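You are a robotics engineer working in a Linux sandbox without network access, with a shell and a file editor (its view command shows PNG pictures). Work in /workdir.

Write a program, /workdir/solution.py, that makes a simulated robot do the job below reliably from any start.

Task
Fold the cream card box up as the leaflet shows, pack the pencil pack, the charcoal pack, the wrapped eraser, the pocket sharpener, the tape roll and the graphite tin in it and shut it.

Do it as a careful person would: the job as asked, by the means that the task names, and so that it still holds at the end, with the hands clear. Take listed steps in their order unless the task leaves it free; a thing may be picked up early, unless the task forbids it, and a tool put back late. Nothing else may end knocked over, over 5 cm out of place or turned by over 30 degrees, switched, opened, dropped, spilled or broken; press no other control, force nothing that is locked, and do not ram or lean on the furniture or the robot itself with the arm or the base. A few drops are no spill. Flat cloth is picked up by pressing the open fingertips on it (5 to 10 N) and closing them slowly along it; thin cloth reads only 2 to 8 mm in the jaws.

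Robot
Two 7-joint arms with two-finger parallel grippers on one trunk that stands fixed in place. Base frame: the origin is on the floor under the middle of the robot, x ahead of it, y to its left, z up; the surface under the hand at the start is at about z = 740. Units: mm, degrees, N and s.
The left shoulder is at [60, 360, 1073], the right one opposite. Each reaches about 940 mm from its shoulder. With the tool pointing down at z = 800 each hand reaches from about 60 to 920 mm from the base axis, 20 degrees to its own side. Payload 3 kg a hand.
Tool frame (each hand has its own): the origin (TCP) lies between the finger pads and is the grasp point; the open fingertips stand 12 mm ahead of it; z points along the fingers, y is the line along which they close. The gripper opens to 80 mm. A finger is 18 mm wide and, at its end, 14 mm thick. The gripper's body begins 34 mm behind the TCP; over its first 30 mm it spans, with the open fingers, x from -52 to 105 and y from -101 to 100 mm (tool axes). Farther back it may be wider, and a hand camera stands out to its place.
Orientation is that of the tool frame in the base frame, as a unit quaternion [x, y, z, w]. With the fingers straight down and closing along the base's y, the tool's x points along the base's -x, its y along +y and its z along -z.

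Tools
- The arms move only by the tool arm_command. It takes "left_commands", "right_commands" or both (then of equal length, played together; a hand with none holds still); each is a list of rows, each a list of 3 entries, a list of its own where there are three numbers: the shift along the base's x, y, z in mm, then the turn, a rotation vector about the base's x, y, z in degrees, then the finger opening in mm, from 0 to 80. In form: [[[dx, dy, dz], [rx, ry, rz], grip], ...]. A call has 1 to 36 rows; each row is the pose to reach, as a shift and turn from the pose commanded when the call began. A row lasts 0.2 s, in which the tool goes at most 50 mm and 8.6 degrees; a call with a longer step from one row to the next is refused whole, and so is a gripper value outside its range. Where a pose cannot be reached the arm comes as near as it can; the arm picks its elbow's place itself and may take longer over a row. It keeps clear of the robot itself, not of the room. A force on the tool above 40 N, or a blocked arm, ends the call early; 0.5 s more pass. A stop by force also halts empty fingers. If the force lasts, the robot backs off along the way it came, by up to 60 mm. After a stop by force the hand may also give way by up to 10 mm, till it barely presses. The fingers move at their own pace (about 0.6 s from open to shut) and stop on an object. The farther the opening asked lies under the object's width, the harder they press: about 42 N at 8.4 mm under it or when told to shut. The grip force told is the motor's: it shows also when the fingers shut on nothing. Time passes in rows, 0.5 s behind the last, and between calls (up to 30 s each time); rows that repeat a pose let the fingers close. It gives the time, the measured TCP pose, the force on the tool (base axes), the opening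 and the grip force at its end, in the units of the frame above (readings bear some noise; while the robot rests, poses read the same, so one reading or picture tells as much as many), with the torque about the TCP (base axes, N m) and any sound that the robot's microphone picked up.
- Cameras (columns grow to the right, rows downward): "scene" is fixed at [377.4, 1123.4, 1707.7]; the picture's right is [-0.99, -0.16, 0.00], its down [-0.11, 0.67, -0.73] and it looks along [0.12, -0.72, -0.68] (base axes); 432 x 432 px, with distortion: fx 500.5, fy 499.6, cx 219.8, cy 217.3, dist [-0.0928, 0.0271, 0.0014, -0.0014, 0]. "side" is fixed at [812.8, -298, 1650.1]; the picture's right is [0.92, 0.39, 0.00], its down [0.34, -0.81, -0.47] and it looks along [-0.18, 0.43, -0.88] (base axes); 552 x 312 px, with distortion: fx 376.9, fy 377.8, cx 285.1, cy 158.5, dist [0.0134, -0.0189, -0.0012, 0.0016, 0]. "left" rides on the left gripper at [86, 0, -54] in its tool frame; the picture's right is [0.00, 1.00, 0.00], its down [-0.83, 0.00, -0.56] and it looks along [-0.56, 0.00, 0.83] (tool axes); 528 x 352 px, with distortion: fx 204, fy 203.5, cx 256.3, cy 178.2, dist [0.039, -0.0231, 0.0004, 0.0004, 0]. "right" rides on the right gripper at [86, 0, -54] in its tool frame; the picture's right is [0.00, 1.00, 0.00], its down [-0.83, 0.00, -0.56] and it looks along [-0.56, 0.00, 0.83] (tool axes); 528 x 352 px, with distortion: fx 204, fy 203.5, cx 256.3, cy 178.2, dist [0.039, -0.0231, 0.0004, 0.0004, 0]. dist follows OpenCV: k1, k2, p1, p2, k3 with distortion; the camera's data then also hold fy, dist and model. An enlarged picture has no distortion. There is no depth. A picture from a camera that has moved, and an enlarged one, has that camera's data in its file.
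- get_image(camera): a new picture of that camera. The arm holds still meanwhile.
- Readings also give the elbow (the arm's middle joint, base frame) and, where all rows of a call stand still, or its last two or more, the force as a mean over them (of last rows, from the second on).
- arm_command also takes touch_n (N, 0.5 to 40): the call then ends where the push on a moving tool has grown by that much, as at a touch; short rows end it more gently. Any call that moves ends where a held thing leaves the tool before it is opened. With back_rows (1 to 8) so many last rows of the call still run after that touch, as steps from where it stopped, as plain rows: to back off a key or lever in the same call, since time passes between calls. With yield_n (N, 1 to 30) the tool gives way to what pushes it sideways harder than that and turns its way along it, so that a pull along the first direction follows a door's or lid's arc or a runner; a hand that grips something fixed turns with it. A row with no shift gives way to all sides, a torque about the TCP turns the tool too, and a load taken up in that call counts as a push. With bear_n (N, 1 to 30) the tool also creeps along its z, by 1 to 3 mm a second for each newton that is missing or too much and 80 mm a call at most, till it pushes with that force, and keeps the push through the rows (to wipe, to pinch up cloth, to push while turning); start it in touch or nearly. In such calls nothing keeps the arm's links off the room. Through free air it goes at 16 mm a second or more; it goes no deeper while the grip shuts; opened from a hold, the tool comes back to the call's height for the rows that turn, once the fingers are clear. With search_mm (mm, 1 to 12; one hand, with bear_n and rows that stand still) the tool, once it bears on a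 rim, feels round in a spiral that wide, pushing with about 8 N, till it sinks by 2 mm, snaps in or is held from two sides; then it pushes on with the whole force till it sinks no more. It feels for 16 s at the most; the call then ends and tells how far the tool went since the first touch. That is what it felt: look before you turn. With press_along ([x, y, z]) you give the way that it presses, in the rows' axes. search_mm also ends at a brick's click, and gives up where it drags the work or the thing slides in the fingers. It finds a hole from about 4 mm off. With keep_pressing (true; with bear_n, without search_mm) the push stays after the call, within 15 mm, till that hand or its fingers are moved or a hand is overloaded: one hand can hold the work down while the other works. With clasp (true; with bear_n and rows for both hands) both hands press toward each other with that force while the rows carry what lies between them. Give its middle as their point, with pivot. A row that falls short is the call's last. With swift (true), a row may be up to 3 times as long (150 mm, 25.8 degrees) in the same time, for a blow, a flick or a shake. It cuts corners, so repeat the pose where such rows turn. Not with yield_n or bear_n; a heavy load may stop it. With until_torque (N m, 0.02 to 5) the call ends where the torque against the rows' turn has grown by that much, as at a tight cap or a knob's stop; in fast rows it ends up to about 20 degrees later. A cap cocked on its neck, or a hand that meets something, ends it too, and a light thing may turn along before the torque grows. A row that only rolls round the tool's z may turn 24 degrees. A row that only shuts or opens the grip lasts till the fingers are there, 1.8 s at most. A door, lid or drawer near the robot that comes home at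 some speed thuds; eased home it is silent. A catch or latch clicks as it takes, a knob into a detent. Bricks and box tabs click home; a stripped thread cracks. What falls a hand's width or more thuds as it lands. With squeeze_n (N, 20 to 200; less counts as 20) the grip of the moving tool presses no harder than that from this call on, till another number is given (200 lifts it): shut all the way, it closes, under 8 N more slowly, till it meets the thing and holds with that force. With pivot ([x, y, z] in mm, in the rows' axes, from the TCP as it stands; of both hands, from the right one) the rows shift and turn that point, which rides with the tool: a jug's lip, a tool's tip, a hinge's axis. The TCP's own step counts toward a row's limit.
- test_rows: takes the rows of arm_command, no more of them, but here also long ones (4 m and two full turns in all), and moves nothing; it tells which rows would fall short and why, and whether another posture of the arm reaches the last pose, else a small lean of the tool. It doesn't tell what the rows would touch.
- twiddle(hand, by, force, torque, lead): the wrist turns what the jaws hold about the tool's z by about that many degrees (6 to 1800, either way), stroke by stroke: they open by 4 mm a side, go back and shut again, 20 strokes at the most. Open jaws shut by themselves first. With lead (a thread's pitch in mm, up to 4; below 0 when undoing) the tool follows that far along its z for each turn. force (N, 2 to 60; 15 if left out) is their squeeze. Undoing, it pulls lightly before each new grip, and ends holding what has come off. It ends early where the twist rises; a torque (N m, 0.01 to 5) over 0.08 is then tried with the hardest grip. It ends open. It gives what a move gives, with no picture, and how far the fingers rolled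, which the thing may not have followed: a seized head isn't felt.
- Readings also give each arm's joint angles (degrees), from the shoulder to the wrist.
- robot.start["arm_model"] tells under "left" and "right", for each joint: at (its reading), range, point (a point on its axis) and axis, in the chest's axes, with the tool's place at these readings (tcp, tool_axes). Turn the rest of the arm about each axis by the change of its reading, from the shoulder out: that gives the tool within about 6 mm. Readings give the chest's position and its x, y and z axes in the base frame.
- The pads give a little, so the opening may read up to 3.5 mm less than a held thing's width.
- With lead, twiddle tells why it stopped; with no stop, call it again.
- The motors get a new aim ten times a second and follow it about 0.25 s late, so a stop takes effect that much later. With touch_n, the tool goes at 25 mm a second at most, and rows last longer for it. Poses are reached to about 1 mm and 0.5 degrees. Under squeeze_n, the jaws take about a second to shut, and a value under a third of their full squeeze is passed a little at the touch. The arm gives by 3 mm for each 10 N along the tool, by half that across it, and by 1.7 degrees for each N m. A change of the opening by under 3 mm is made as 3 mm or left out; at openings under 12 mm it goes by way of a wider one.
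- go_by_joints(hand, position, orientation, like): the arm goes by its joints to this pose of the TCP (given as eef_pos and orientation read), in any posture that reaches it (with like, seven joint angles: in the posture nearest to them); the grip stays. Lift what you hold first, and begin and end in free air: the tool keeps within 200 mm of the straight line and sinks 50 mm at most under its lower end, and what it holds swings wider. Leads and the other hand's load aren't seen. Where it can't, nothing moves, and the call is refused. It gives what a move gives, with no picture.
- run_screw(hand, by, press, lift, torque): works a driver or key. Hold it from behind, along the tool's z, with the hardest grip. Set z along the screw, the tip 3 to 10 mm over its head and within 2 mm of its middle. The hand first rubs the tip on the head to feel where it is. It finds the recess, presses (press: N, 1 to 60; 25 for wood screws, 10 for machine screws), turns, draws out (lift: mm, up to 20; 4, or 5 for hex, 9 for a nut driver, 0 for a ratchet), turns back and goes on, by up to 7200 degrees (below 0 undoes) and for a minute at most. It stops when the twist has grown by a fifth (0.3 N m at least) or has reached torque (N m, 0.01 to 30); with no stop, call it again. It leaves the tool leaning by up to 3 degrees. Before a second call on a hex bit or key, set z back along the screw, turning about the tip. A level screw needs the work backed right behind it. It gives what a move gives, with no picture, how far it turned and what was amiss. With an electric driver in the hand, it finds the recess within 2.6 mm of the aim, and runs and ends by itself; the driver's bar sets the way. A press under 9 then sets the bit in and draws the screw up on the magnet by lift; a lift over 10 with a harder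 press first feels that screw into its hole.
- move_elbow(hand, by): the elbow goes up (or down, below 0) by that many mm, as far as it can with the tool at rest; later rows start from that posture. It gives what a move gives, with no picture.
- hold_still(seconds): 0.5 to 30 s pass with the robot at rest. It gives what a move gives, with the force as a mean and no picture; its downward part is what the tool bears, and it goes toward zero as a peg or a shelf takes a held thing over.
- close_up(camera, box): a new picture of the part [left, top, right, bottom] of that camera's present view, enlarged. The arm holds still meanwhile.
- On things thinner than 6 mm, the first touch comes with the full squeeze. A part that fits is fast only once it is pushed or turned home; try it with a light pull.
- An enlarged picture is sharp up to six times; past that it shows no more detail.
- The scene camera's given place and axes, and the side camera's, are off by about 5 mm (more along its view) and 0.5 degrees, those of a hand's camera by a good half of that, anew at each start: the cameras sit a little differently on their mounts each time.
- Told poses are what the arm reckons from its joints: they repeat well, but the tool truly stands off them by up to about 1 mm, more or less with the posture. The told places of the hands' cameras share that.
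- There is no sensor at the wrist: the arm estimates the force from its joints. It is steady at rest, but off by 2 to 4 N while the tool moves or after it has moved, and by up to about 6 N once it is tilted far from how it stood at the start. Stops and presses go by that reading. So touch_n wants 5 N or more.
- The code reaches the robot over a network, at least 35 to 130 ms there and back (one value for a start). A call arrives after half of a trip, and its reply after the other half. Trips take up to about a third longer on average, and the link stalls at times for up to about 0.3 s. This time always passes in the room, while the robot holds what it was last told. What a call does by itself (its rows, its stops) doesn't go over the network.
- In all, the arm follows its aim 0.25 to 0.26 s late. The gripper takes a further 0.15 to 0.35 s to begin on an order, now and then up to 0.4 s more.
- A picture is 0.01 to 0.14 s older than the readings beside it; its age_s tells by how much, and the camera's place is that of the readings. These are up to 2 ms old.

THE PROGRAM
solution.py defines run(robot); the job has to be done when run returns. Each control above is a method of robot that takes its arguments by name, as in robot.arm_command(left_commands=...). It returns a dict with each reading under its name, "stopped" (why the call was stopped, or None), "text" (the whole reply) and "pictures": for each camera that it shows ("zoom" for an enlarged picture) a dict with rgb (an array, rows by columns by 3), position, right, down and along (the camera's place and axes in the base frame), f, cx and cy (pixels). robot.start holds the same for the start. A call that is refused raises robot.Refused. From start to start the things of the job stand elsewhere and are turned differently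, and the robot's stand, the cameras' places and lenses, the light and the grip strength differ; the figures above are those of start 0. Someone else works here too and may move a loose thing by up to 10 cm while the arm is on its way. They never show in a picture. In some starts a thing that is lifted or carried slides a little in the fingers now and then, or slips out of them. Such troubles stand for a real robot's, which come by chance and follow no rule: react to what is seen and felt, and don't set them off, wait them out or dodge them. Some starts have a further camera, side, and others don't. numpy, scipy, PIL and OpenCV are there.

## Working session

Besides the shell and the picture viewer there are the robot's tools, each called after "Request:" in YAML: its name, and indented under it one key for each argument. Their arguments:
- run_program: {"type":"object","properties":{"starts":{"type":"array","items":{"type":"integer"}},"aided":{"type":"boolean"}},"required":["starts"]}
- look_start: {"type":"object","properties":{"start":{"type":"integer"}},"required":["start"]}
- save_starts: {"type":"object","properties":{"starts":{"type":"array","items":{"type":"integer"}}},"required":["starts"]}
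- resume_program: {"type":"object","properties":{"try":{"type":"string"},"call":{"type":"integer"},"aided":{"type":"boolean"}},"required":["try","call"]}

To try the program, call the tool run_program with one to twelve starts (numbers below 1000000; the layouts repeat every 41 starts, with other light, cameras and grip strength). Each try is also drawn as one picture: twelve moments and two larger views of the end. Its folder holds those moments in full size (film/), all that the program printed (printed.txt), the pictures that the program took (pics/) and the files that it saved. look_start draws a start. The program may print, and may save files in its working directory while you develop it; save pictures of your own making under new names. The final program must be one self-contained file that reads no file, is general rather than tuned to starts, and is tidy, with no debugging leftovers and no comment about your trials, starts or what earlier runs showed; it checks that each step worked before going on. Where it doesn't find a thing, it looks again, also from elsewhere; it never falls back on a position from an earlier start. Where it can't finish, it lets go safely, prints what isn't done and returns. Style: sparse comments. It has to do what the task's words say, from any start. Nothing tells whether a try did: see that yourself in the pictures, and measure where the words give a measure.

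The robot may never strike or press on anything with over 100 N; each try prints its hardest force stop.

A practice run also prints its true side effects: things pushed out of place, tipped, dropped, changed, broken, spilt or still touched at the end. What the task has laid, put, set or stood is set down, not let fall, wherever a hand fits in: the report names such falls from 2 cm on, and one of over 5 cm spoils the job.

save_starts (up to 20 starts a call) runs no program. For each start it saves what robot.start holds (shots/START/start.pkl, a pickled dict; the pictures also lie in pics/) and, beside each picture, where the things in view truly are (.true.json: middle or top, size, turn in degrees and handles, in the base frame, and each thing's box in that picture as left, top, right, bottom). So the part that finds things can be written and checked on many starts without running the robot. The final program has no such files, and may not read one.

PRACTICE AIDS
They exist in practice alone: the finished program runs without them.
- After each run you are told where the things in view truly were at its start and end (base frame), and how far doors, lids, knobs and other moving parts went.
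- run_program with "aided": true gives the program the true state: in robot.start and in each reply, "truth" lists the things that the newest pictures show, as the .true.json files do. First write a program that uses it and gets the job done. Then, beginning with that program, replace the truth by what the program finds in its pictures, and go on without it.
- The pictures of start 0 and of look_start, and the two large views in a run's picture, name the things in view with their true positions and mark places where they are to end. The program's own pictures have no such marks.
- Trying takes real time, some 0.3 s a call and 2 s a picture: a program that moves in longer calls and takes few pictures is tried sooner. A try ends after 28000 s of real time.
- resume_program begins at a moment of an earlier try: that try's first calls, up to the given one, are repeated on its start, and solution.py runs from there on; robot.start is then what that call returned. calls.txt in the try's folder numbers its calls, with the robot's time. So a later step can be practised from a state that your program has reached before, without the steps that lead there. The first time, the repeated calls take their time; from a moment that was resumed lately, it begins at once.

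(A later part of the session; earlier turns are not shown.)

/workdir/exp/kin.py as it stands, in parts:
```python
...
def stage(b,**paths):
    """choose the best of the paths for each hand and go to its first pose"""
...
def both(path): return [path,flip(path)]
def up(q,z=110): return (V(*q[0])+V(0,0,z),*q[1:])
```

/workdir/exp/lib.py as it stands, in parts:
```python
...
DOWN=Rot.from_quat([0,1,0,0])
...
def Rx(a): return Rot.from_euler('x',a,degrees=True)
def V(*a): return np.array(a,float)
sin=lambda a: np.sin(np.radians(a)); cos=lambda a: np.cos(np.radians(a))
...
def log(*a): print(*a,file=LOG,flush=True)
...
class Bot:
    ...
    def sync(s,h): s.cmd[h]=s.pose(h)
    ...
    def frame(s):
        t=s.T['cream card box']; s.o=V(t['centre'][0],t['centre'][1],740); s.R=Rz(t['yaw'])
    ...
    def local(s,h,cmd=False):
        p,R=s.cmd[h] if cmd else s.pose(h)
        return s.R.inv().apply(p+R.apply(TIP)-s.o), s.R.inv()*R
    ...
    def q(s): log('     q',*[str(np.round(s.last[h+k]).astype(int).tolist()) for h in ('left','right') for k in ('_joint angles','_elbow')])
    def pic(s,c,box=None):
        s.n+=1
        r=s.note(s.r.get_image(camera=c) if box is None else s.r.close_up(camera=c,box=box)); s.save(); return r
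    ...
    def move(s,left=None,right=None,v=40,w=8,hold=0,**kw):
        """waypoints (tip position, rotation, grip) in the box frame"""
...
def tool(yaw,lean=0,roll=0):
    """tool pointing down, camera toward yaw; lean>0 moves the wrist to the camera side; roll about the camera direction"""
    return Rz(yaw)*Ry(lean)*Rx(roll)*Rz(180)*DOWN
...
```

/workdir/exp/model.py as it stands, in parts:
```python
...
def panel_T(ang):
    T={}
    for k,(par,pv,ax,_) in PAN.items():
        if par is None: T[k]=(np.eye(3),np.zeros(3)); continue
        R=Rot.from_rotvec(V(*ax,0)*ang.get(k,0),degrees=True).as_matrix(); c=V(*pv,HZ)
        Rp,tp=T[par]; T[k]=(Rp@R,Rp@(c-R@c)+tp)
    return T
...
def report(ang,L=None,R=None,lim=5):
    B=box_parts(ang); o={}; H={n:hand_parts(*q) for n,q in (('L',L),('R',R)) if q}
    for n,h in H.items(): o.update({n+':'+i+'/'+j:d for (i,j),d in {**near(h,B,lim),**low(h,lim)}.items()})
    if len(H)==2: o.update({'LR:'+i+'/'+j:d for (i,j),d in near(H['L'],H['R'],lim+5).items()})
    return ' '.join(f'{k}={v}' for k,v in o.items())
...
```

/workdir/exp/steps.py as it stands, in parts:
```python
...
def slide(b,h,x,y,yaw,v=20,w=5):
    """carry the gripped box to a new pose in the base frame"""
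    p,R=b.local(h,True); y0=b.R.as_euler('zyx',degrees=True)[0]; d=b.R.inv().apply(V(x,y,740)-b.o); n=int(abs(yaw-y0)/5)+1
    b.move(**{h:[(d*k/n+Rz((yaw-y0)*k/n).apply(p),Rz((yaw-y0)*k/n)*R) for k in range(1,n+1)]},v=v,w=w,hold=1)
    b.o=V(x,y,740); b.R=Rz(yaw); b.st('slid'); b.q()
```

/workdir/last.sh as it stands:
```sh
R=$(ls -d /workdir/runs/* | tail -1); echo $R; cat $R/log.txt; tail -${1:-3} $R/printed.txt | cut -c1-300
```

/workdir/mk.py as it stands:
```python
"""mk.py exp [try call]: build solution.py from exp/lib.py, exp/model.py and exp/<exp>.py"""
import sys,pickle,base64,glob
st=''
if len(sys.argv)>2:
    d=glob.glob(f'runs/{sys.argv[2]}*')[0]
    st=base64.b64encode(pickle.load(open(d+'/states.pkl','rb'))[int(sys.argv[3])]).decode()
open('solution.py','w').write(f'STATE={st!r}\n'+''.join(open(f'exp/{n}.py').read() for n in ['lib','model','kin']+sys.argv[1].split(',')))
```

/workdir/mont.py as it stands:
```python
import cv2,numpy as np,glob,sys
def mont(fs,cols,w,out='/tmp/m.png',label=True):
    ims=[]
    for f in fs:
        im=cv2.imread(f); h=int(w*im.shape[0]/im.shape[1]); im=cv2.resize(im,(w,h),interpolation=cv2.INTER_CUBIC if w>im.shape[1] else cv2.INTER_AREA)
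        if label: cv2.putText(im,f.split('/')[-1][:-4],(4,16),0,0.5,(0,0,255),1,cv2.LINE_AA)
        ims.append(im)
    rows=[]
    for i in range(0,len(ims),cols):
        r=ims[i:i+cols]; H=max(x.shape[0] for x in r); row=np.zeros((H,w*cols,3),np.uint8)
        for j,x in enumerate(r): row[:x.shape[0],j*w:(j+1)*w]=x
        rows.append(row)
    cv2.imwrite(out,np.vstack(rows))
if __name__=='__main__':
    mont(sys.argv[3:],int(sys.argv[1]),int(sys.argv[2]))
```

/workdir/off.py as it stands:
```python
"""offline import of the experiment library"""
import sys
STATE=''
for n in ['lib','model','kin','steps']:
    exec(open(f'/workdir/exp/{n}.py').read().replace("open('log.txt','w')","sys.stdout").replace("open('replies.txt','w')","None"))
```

```bash
cd /workdir
cat > packopt.py <<'EOF'
import numpy as np, itertools, sys
from scipy.optimize import minimize
rng=np.random.default_rng(int(sys.argv[1]))
IT=[('pencil',135,28),('charcoal',100,26),('eraser',46,24),('sharp',40,28),('tape',46,46),('tin',40,40)]
def rd(a,b):
    # rounded rectangles: cx,cy,hx,hy,r
    dx=abs(a[0]-b[0])-a[2]-b[2]; dy=abs(a[1]-b[1])-a[3]-b[3]
    return (np.hypot(max(dx,0),max(dy,0))+min(max(dx,dy),0))-a[4]-b[4]
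def cons(v,cfg):
    out=[]; P=[]
    for i,(n,L,Wd) in enumerate(IT):
        x,y=v[2*i:2*i+2]; o,g=cfg[i]
        hx,hy=(L/2,Wd/2) if o==0 else (Wd/2,L/2)
        s=(x,y,0,0,L/2) if i>3 else (x,y,hx,hy,0)
        out+=[90-abs(x)-hx,y-hy+58.5,62-y-hy]
        for p in P: out.append(rd(s,p))
        h=(hx,hy)[g]+2.5
        for m in (1,-1):
            f=(x+m*(h+7.3),y,7.3,9,0) if g==0 else (x,y+m*(h+7.3),9,7.3,0)
            F=(x+m*(h+12.5),y,12.5,10.5,0) if g==0 else (x,y+m*(h+12.5),10.5,12.5,0)
            for p in P: out.append(rd(f,p))
            out+=[100.2-abs(F[0])-F[2]+1,F[1]-F[3]+68.5+1]
            for k in (1,-1): out.append(rd(F,(k*75,73.2,27,1.3,0))+1)
        P.append(s)
    return np.array(out)
res=[]
import time; t=time.time()
while time.time()-t<200:
    cfg=[(0,1),[(0,1),(1,0)][rng.integers(2)]]+[tuple(rng.integers(2,size=2)) for _ in range(2)]+[(0,rng.integers(2)) for _ in range(2)]
    v=np.r_[rng.uniform(-15,15),rng.choice([-25,45,45]),(rng.uniform(-1,1,(5,2))*[60,35]).ravel(),-20]
    r=minimize(lambda v:-v[-1],v,jac=lambda v:-np.eye(13)[-1],constraints={'type':'ineq','fun':lambda v:cons(v,cfg)-v[-1]},method='SLSQP',options={'maxiter':60})
    res.append((cons(r.x,cfg).min(),[tuple(map(int,c)) for c in cfg],r.x[:12].round().astype(int).reshape(6,2).tolist()))
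res.sort(key=lambda r:-r[0]); print(len(res))
for r in res[:6]: print(round(r[0],1),r[1],r[2])
EOF
python3 packopt.py 1 & python3 packopt.py 2; wait
```

```text
2061
0.5 [(0, 1), (1, 0), (1, 0), (0, 1), (0, 0), (0, 1)] [[21, 48], [-60, 2], [-9, -26], [31, -28], [27, 10], [70, -5]]
0.3 [(0, 1), (1, 0), (1, 0), (0, 1), (0, 1), (0, 1)] [[-22, 48], [60, 4], [6, -35], [27, 2], [-29, -7], [-70, -22]]
0.2 [(0, 1), (1, 0), (0, 0), (0, 0), (0, 0), (0, 0)] [[20, 48], [-60, 11], [39, -46], [29, -20], [-7, 11], [53, 14]]
-0.1 [(0, 1), (1, 0), (0, 0), (1, 1), (0, 0), (0, 0)] [[-23, 48], [61, 12], [-51, -10], [34, -20], [0, 11], [-17, -39]]
-0.1 [(0, 1), (0, 1), (0, 0), (1, 0), (0, 0), (0, 1)] [[-15, 48], [40, 0], [-33, 22], [-12, -35], [42, -36], [-70, -4]]
-0.7 [(0, 1), (1, 0), (1, 0), (0, 0), (0, 1), (0, 1)] [[-23, 49], [61, 11], [20, -18], [-39, 21], [-68, -18], [-11, -18]]
2098
1.1 [(0, 1), (0, 1), (0, 0), (0, 0), (0, 0), (0, 0)] [[-6, 47], [-27, -14], [-34, -43], [-16, 14], [49, 9], [53, -37]]
1.0 [(0, 1), (0, 1), (1, 0), (1, 1), (0, 0), (0, 1)] [[-2, 47], [-39, -28], [3, 9], [72, -21], [-50, 9], [36, -5]]
1.0 [(0, 1), (0, 1), (1, 0), (1, 1), (0, 0), (0, 1)] [[-19, 47], [39, -28], [-25, -1], [-52, -9], [28, 9], [69, 24]]
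0.2 [(0, 1), (1, 0), (0, 1), (1, 0), (0, 1), (0, 0)] [[22, 48], [-60, -4], [66, -25], [-16, 14], [18, -19], [47, 14]]
-0.1 [(0, 1), (0, 1), (1, 0), (0, 1), (0, 0), (0, 0)] [[-8, 47], [40, -24], [-62, -22], [-30, -27], [-18, 10], [53, 11]]
-0.1 [(0, 1), (1, 0), (0, 0), (1, 0), (0, 0), (0, 0)] [[-20, 48], [61, 11], [-36, 22], [-46, -10], [8, 0], [-11, -39]]
```

```bash
cd /workdir
cat >> exp/steps.py <<'EOF'

GOODS=[('pencil pack',28,17,(0,45,0),0),('charcoal pack',26,17,(0,45,17),0),('wrapped eraser',46,16,(-38,-40,0),90),
       ('pocket sharpener',40,20,(38,-38,0),90),('tape roll',46,18,(-38,2,0),90),('graphite tin',40,19,(38,4,0),90)]
def pack(b):
    for name,w,hh,(x,y,z),ax in GOODS:
        t=b.T[name]; p=b.R.inv().apply(V(*t['centre'][:2],745+6)-b.o); yaw=t['yaw']-b.R.as_euler('zyx',degrees=True)[0]+ax
        opts=[]
        for f in (0,180):
            for e in (0,180):
                A=(p,tool(yaw+f),w+14); B=(V(x,y,z+2.6+6),tool(ax+e),0); d=(ax+e-yaw-f+180)%360-180
                opts.append([up(A,80),A,up(A,80),((p+B[0])/2+V(0,0,80),tool(yaw+f+d/2),0),up(B,75-z),B])
        P=opts[stage(b,right=opts)['right']]
        b.move(right=P[1],v=20,hold=1); b.move(right=(None,None,0),hold=5,squeeze_n=20); b.st('grip'); log(name,b.last['right_grip_width'])
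        b.move(right=[(q[0],q[1]) for q in P[2:5]],v=30,hold=1); b.st('over')
        b.move(right=[up(P[5],10)],v=20); b.move(right=[up(P[5],-.5)],v=4,hold=1); b.st('down')
        b.move(right=(None,None,w+6),hold=3); b.move(right=(P[4][0],),v=20); b.pic('right')
        log('   at',b.R.inv().apply(V(*b.T[name]['centre'])-b.o),b.T[name]['yaw'])
EOF
cat > exp/e7.py <<'EOF'
def run(robot):
    b=Bot(robot); b.frame(); b.sync('left'); b.sync('right')
    b.move(left=((-34,260,220),))
    b.move(right=((0,-73.3,70),tool(0),30)); b.move(right=((0,-73.3,25),),v=20); b.move(right=(None,None,0),hold=5,squeeze_n=200); b.st('pinch')
    slide(b,'right',500,150,-15)
    b.move(right=(None,None,30),hold=3); b.move(right=((0,-73.3,120),),v=20); b.pic('right'); b.st('free'); b.pic('scene')
    pack(b)
    b.move(right=((-60,0,150),tool(0),80)); b.pic('right')
EOF
python3 mk.py steps,e7 047 150
```

```text
(no output)
```

Request:
resume_program:
  try: "047_start2"
  call: 150
  aided: true

```text
start 2: the program ran to its end; ended at 438 s after 71 calls; force stops 1, the hardest at 45 N; side effects: none; picture: runs/048_start2/film.png
truly, at the start (base frame, mm): cream card box middle [540.0, 159.0, 741.0], turned -94.0 degrees; pencil pack middle [459.0, -186.0, 753.0], turned 105.0 degrees; cream card box inside top [542.0, 159.0, 743.0], turned -94.0 degrees; charcoal pack middle [521.0, -179.0, 753.0], turned 105.0 degrees; wrapped eraser middle [590.0, -200.0, 753.0], turned 105.0 degrees; pocket sharpener middle [565.0, -108.0, 755.0], turned 105.0 degrees; tape roll middle [652.0, -184.0, 754.0], turned 105.0 degrees; graphite tin middle [627.0, -91.0, 754.0], turned 105.0 degrees; cream card box back wall middle [640.0, 152.0, 741.0], turned to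 -0.0 degrees (shut 90.0, open 0.0); goods tray middle [551.0, -161.0, 746.0], turned 105.0 degrees; cream card box lid middle [735.0, 147.0, 741.0], turned to 0.0 degrees (shut 90.0, open 0.0); cream card box left back ear middle [647.0, 277.0, 741.0], turned to 0.0 degrees (shut 90.0, open 0.0); cream card box right back ear middle [632.0, 28.0, 741.0], turned to 0.0 degrees (shut 90.0, open 0.0); cream card box left side middle [548.0, 284.0, 741.0], turned to 0.0 degrees (shut 90.0, open 0.0); cream card box right side middle [532.0, 34.0, 741.0], turned to 0.0 degrees (shut 90.0, open 0.0); cream card box left lid wing middle [745.0, 261.0, 741.0], turned to 0.0 degrees (shut 90.0, open 0.0)
truly, at the end (base frame, mm): cream card box middle [500.0, 150.0, 741.0], turned -15.0 degrees; pencil pack middle [512.0, 194.0, 751.0], turned 165.0 degrees; cream card box inside top [501.0, 152.0, 743.0], turned -15.0 degrees; charcoal pack middle [513.0, 194.0, 768.0], turned 165.0 degrees; wrapped eraser middle [454.0, 121.0, 751.0], turned 165.0 degrees; pocket sharpener middle [528.0, 102.0, 753.0], turned 165.0 degrees; tape roll middle [465.0, 162.0, 752.0], turned 165.0 degrees; graphite tin middle [539.0, 144.0, 752.0], turned 165.0 degrees; cream card box left side middle [402.0, 176.0, 765.0], turned to 90.1 degrees (shut 90.0, open 0.0); cream card box wall top middle [481.0, 79.0, 789.0], turned to 79.9 degrees (shut 90.0, open 0.0); cream card box left back ear middle [447.0, 242.0, 765.0], turned to 86.1 degrees (shut 90.0, open 0.0); cream card box inner wall middle [482.0, 83.0, 767.0], turned to 99.1 degrees (shut 90.0, open 0.0); cream card box front wall middle [481.0, 76.0, 765.0], turned to 89.5 degrees (shut 90.0, open 0.0); cream card box back wall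 middle [526.0, 247.0, 742.0], turned to 0.0 degrees (shut 90.0, open 0.0); cream card box right back ear middle [592.0, 204.0, 765.0], turned to 85.9 degrees (shut 90.0, open 0.0); cream card box right side middle [598.0, 124.0, 765.0], turned to 90.1 degrees (shut 90.0, open 0.0)
truly, parts that move: cream card box back wall turns from 90 (shut) to 0 (open) degrees: -0 at the start, -0.2 to -0 on the way, 0 at the end; cream card box lid turns from 90 (shut) to 0 (open) degrees: 0 at the start, 0 to 0.1 on the way, -0 at the end; cream card box left back ear turns from 90 (shut) to 0 (open) degrees: 0 at the start, 0 to 86.2 on the way, 86.1 at the end; cream card box right back ear turns from 90 (shut) to 0 (open) degrees: 0 at the start, 0 to 86 on the way, 85.9 at the end; cream card box left side turns from 90 (shut) to 0 (open) degrees: 0 at the start, 0 to 90.1 on the way, 90.1 at the end; cream card box right side turns from 90 (shut) to 0 (open) degrees: 0 at the start, 0 to 90.1 on the way, 90.1 at the end; cream card box left lid wing turns from 90 (shut) to 0 (open) degrees: 0 at the start, 0 to 0.2 on the way, 0.2 at the end; cream card box inner wall turns from 90 (shut) to 0 (open) degrees: 80 at the start, 80 to 109.9 on the way, 99.1 at the end
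```

```bash
cd /workdir; sh last.sh | cut -c1-200
```

```text
/workdir/runs/048_start2
154 pinch      L[-33.3 260.  219.9][ 0.5 -1.2  0.4] R[  0.1 -73.2  25.2][ 1.9  0.9 -0.7] box[-0.3  1.   2. ]-0/0 wt=80.3 iw=100.1 fw=89.6 RF=89.6 Rs=90.1 Ls=90.1 RB=85.9 LB=86.1
155 slid       L[  1.9 363.7 219.8][ 0.7 -1.2  0.6] R[  0.5 -73.5  25.5][ 0.3  1.2 -0.9] box[0. 0. 2.]-0/0 wt=80.2 iw=100.2 fw=89.6 RF=89.6 Rs=90.1 Ls=90.1 RB=85.9 LB=86.1 bw=-0.2
     q [-28, 8, 14, 125, -4, 46, -27] [177, 400, 1376] [32, 38, 14, 112, -16, 31, -109] [268, -206, 1272]
158 free       L[  2.1 363.7 219.8][ 0.8 -1.3  0.2] R[ -0.1 -73.7 120.1][ 0.1  0.9 -2. ] box[0. 0. 2.]-0/0 wt=79.9 iw=99.1 fw=89.5 Ls=90.1 Rs=90.1 LB=86.1 RB=85.9 bw=-0.2
     stage room 99 17 gap 103 None 2 [-28.   8.  14. 125.  -4.  46. -27.] [-25.  12.  45. 149. -21.  24. -66.]
163 grip       L[  2.  363.7 220. ][ 0.3 -0.8  0.3] R[  47.  -334.2   10.3][ 1.1  0.1 -0.8] box[0. 0. 2.]-0/0 fw=89.5 wt=79.9 iw=99.1 Lw=0.2
pencil pack 26.9
164 over       L[  1.9 364.  220. ][ 0.6 -0.7  0.3] R[ 0.  45.6 83.2][ 0.8  0.7 -1.2] box[0. 0. 2.]-0/0 RB=85.9 LB=86.1 bw=-0.2 wt=79.9 Rs=90.1 Ls=90.1 iw=99.1 fw=89.5
166 down       L[  1.9 363.7 220. ][ 0.5 -0.8  0.4] R[-0.5 45.9  7.8][1.5 0.5 0.7] box[0. 0. 1.]-0/0 RB=85.9 LB=86.1 Rs=90.1 Ls=90.1 iw=99.1 wt=79.9 fw=89.5
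   at [ 0.2 45.6 11. ] 165.0
     stage room 99 17 gap 103 None 2 [-28.   8.  14. 125.  -4.  46. -27.] [  5.  16.  15. 138.  -9.  27. -77.]
173 grip       L[  2.  363.7 220. ][ 0.9 -1.2  0.9] R[ 105.5 -311.9   11.3][ 1.3 -0.1 -0.7] box[0. 0. 1.]-0/0 RF=89.6 fw=89.5 wt=79.9 iw=99.1
charcoal pack 24.8
174 over       L[  1.8 363.9 220. ][ 0.1 -1.2 -0.1] R[-0.2 46.3 83.5][ 0.  -0.5 -0.1] box[0. 0. 1.]-0/0 RB=85.9 LB=86.1 wt=79.9 Rs=90.1 Ls=90.1 iw=99.1 fw=89.5
176 down       L[  1.9 363.7 220. ][ 0.2 -1.2  0. ] R[ 0.  45.5 25.9][0.6 0.4 1.7] box[0. 0. 1.]-0/0 RB=85.9 LB=86.1 Rs=90.1 Ls=90.1 iw=99.1 wt=79.9 fw=89.5
   at [ 1.2 45.9 28. ] 165.0
     stage room 99 24 gap 179 None 1 [-28.   8.  14. 125.  -4.  46. -27.] [  1.  23.  15. 126. -11.  32.   9.]
183 grip       L[  2.  363.7 220. ][-0.  -1.2  0.6] R[ 177.3 -314.7   11. ][ 0.7 -0.5  1.3] box[0. 0. 1.]-0/0 RF=89.6 fw=89.5 wt=79.9 iw=99.1
wrapped eraser 42.8
184 over       L[  1.6 363.9 220. ][-0.3 -1.4  0.5] R[-38.3 -40.6  83.4][ 1.6 -1.1 -0.8] box[0. 0. 1.]-0/0 wt=79.9 iw=99.1 fw=89.5 Ls=90.1 RF=89.6 LB=86.1 Rs=90.1
186 down       L[  1.8 363.5 220. ][ 0.1 -1.5  0.7] R[-37.6 -40.4   9.2][0.7 0.7 3.3] box[0. 0. 1.]-0/0 iw=99.1 fw=89.5 wt=79.9 Ls=90.1 RF=89.6 LB=86.1 Rs=90.1
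   at [-36.9 -39.9  11. ] 165.0
     stage room 99 25 gap 187 None 1 [-28.   8.  14. 125.  -4.  46. -27.] [ 11.  24.  15. 124. -11.  33.  19.]
193 grip       L[  2.1 363.4 219.9][ 0.5 -0.9  0.9] R[ 130.  -233.4   11.2][ 0.1  1.6 -0.8] box[0. 0. 1.]-0/0 fw=89.5 wt=79.9 iw=99.1 Rs=90.1
pocket sharpener 39.4
194 over       L[  2.  363.6 220.2][ 0.6 -1.2  1.3] R[ 37.8 -39.9  83.3][ 0.3 -0.2 -1. ] box[0. 0. 1.]-0/0 wt=79.9 iw=99.1 fw=89.5 Rs=90.1 RB=85.9 Ls=90.1 LB=86.1
196 down       L[  2.1 363.6 220.1][ 1.5 -0.6  1. ] R[ 38.6 -39.1   9. ][0.3 1.  3.6] box[0. 0. 1.]-0/0 iw=99.1 fw=89.5 wt=79.9 Rs=90.1 RB=85.9 Ls=90.1 LB=86.1
   at [ 39.5 -39.1  13. ] 165.0
     stage room 99 31 gap 140 None 1 [-28.   8.  13. 125.  -4.  46. -27.] [  2.  31.  15. 112. -13.  38.  10.]
203 grip       L[  2.  363.5 220. ][ 0.7 -0.6  1.6] R[ 233.6 -282.2   11. ][-0.4  0.7 -0.1] box[0. 0. 1.]-0/0 Lw=0.2 fw=89.5 Rs=90.1 wt=79.9
tape roll 45.6
204 over       L[  1.8 363.7 220. ][ 1.5 -1.1 -0.1] R[-38.2   3.4  83.7][ 0.6 -1.7 -0.3] box[0. 0. 1.]-0/0 Ls=90.1 wt=79.9 iw=99.1 LB=86.1 fw=89.5 RB=85.9 Rs=90.1
206 down       L[  2.  363.5 220. ][ 1.5 -1.  -0.1] R[-37.4   2.8   9.2][ 1.4 -0.5  2.8] box[0. 0. 1.]-0/0 Ls=90.1 LB=86.1 iw=99.1 fw=89.5 wt=79.9 RB=85.9 Rs=90.1
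   at [-36.9   2.5  12. ] 165.0
     stage room 99 32 gap 151 None 1 [-28.   8.  13. 125.  -4.  46. -27.] [ 11.  33.  15. 110. -13.  39.  19.]
213 grip       L[  2.2 363.3 219.9][ 0.6 -1.3  2. ] R[ 185.2 -199.4   11.1][ 1.2  0.  -0.4] box[0. 0. 1.]-0/0 Rs=90.1 fw=89.5 wt=79.9 iw=99.1 RB=85.9
graphite tin 38.4
214 over       L[  1.9 363.6 219.9][ 0.5 -0.9  1.2] R[37.2  4.6 83.4][-0.4 -0.3 -0.5] box[0. 0. 1.]-0/0 Rs=90.1 wt=79.9 RB=85.9 iw=99.1 fw=89.5 LB=86.1 Ls=90.1
216 down       L[  1.9 363.6 220. ][ 1.2 -1.3  0.9] R[37.9  4.8  9. ][ 0.3 -0.1  2.6] box[0. 0. 1.]-0/0 Rs=90.1 RB=85.9 iw=99.1 fw=89.5 wt=79.9 LB=86.1 Ls=90.1
   at [39.2  4.3 12. ] 165.0
```

```bash
cd /workdir; tail -3 runs/048_start2/calls.txt; ls runs/048_start2/pics | tail -4; python3 mont.py 1 800 $(ls runs/048_start2/pics/*right.png | tail -1)
```

```text
219 435.2 s get_image
220 438.2 s arm_command
221 438.3 s get_image
269_right.json
269_right.png
271_right.json
271_right.png
```

View /tmp/m.png

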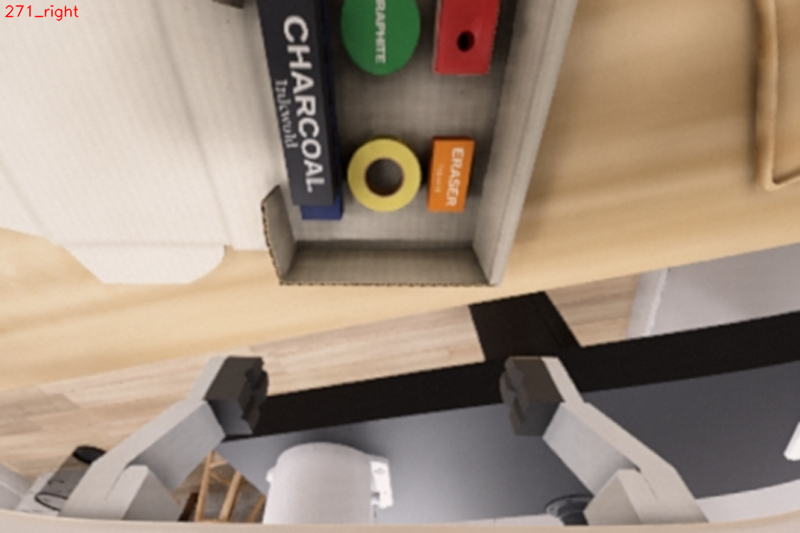

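```bash
cd /workdir; cat >> exp/steps.py <<'EOF'

def front_hold(t=0,g=0,z=25,x=0,yaw=0):
    e=V(0,-77.8,0); return (e+Rx(t).apply(V(x,-73.3,z)-e),Rx(t)*tool(yaw),g)
def scoop(a,lean=45,r=229,k=15):
    R=tool(270,-lean); E=V(0,76.5+r*cos(a),r*sin(a))
    return (E+R.apply(V(-9,0,k)),R,0)
def flap_pose(bw,lid,f,g,d=8,yaw=0):
    M,t=panel_T({'bw':bw,'lid':lid,'flap':f})['flap']
    return (M@V(0,266.8+d,HZ)+t,Rot.from_matrix(M)*Rx(-90)*tool(yaw),g)
def raise_lid(b):
    S=[scoop(a) for a in range(9,106,8)]; s0=(scoop(7)[0]+V(0,25,0),S[0][1],0)
    k=stage(b,right=both([front_hold(0,30,130),front_hold(0,30)]),left=[[up(s0,100),s0]+S]); y=180*k['right']
    b.move(right=front_hold(0,30,yaw=y),left=s0,v=20); b.move(right=front_hold(0,0,yaw=y),hold=4,squeeze_n=200); b.st('pinch')
    b.move(right=front_hold(9,yaw=y),w=2,hold=2); b.st('tilt'); b.pic('left')
    b.move(left=[scoop(7),scoop(12),scoop(20)],v=8,hold=1); b.st('under')
    b.move(right=front_hold(0,yaw=y),w=2,hold=1); b.st('level')
    for a in (41,65,89,97,105):
        b.move(left=[scoop(x) for x in (a-16,a-8,a)][-(1 if a>90 else 3):],v=15,hold=1); b.st(f'a{a}')
    b.move(left=(None,),hold=15); b.pic('scene')
    b.move(left=[scoop(a) for a in range(97,44,-8)],v=20,hold=2); b.st('rest'); b.q()
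def crease_flap(b,top=100):
    bw,lid=b.now['bw'],b.now['lid']
    path=lambda y:[flap_pose(bw,lid,0,60,70,y),flap_pose(bw,lid,0,60,8,y),flap_pose(35,lid,50,0,8,y),flap_pose(35,lid,top,0,8,y)]
    p=b.local('left',True)[0]; b.move(left=(p+V(0,50,30),))
    y=180*stage(b,left=[path(0),path(180)])['left']
    b.move(left=flap_pose(bw,lid,0,60,8,y),v=15); b.move(left=(None,None,0),hold=4); b.st('pinch')
    for u in (.25,.5,.75,1):
        b.move(left=[flap_pose(bw+(35-bw)*min(1,2*w),lid,top*w,0,8,y) for w in np.linspace(u-.25,u,5)[1:]],v=15,w=7,hold=1); b.st(f'f{top*u}'); log(b.last['left_grip_width'],b.last['left_torque'])
    b.move(left=(None,),hold=15); b.q()
    b.move(left=[flap_pose(35+(bw-35)*w,lid,top*(1-.41*w),0,8,y) for w in np.linspace(0,1,8)[1:]],v=15,w=7,hold=1); b.st('back')
    b.move(left=(None,None,50),hold=3); b.move(left=flap_pose(bw,lid,top*.59,50,80,y),v=20); b.st('rel'); b.pic('scene')
EOF
cat > /tmp/t.py <<'EOF'
from off import *
for a in (7,20,50,90,105):
    ang={'Rs':90,'Ls':90,'RB':86,'LB':86,'RF':90,'LF':90,'fw':90,'wt':80,'iw':100,'bw':min(90,a*.87),'lid':max(a*.16,(a-90)*1.26)}
    print(a,report(ang,scoop(a),front_hold()))
for bw,f in ((52,0),(35,50),(35,100)):
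  for y in (0,180):
    ang.update(bw=bw,lid=8,flap=f); print(f,report(ang,flap_pose(bw,8,f,3,8,y),front_hold()))
EOF
cp /tmp/t.py t_.py; python3 t_.py
cat > exp/e7.py <<'EOF'
def run(robot):
    b=Bot(robot); b.frame(); b.sync('left'); b.sync('right')
    raise_lid(b); crease_flap(b)
EOF
python3 mk.py steps,e7 048 221
```

```text
7 L:f+/flap=-0.8 L:f-/flap=-0.8 L:f+/table=4.6 L:f-/table=4.6 R:f+/fw=-4.3 R:f+/wt=-3.2 R:f+/iw=2.1 R:f-/fw=1.9 R:f-/wt=-3.5 R:f-/iw=-4.5
20 L:f+/flap=-1.1 L:f-/flap=-1.1 R:f+/fw=-4.3 R:f+/wt=-3.2 R:f+/iw=2.1 R:f-/fw=1.9 R:f-/wt=-3.5 R:f-/iw=-4.5
50 L:f+/flap=-1.6 L:f-/flap=-1.6 R:f+/fw=-4.3 R:f+/wt=-3.2 R:f+/iw=2.1 R:f-/fw=1.9 R:f-/wt=-3.5 R:f-/iw=-4.5
90 L:f+/flap=-2.2 L:f-/flap=-2.2 R:f+/fw=-4.3 R:f+/wt=-3.2 R:f+/iw=2.1 R:f-/fw=1.9 R:f-/wt=-3.5 R:f-/iw=-4.5
105 L:f+/flap=-2.0 L:f-/flap=-2.0 R:pilot/lid=4.2 R:pilot/flap=1.2 R:f+/fw=-4.3 R:f+/wt=-3.2 R:f+/iw=2.1 R:f-/fw=1.9 R:f-/wt=-3.5 R:f-/iw=-4.5 LR:f+/pilot=2.9 LR:f-/pilot=2.9
0 L:f+/flap=0.2 L:f-/flap=0.2 R:f+/fw=-4.3 R:f+/wt=-3.2 R:f+/iw=2.1 R:f-/fw=1.9 R:f-/wt=-3.5 R:f-/iw=-4.5
0 L:f+/flap=0.2 L:f-/flap=0.2 R:f+/fw=-4.3 R:f+/wt=-3.2 R:f+/iw=2.1 R:f-/fw=1.9 R:f-/wt=-3.5 R:f-/iw=-4.5
50 L:f+/flap=0.2 L:f-/flap=0.2 R:f+/fw=-4.3 R:f+/wt=-3.2 R:f+/iw=2.1 R:f-/fw=1.9 R:f-/wt=-3.5 R:f-/iw=-4.5
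50 L:f+/flap=0.2 L:f-/flap=0.2 R:f+/fw=-4.3 R:f+/wt=-3.2 R:f+/iw=2.1 R:f-/fw=1.9 R:f-/wt=-3.5 R:f-/iw=-4.5
100 L:f+/lid=3.8 L:f+/flap=0.2 L:f-/flap=0.2 R:f+/fw=-4.3 R:f+/wt=-3.2 R:f+/iw=2.1 R:f-/fw=1.9 R:f-/wt=-3.5 R:f-/iw=-4.5 LR:wrist/wrist=-16.4 LR:cable/body=6.3
100 L:f+/flap=0.2 L:f-/lid=3.8 L:f-/flap=0.2 R:f+/fw=-4.3 R:f+/wt=-3.2 R:f+/iw=2.1 R:f-/fw=1.9 R:f-/wt=-3.5 R:f-/iw=-4.5 LR:wrist/wrist=-16.4 LR:pilot/body=1.2 LR:pilot/pilot=-2.2
```

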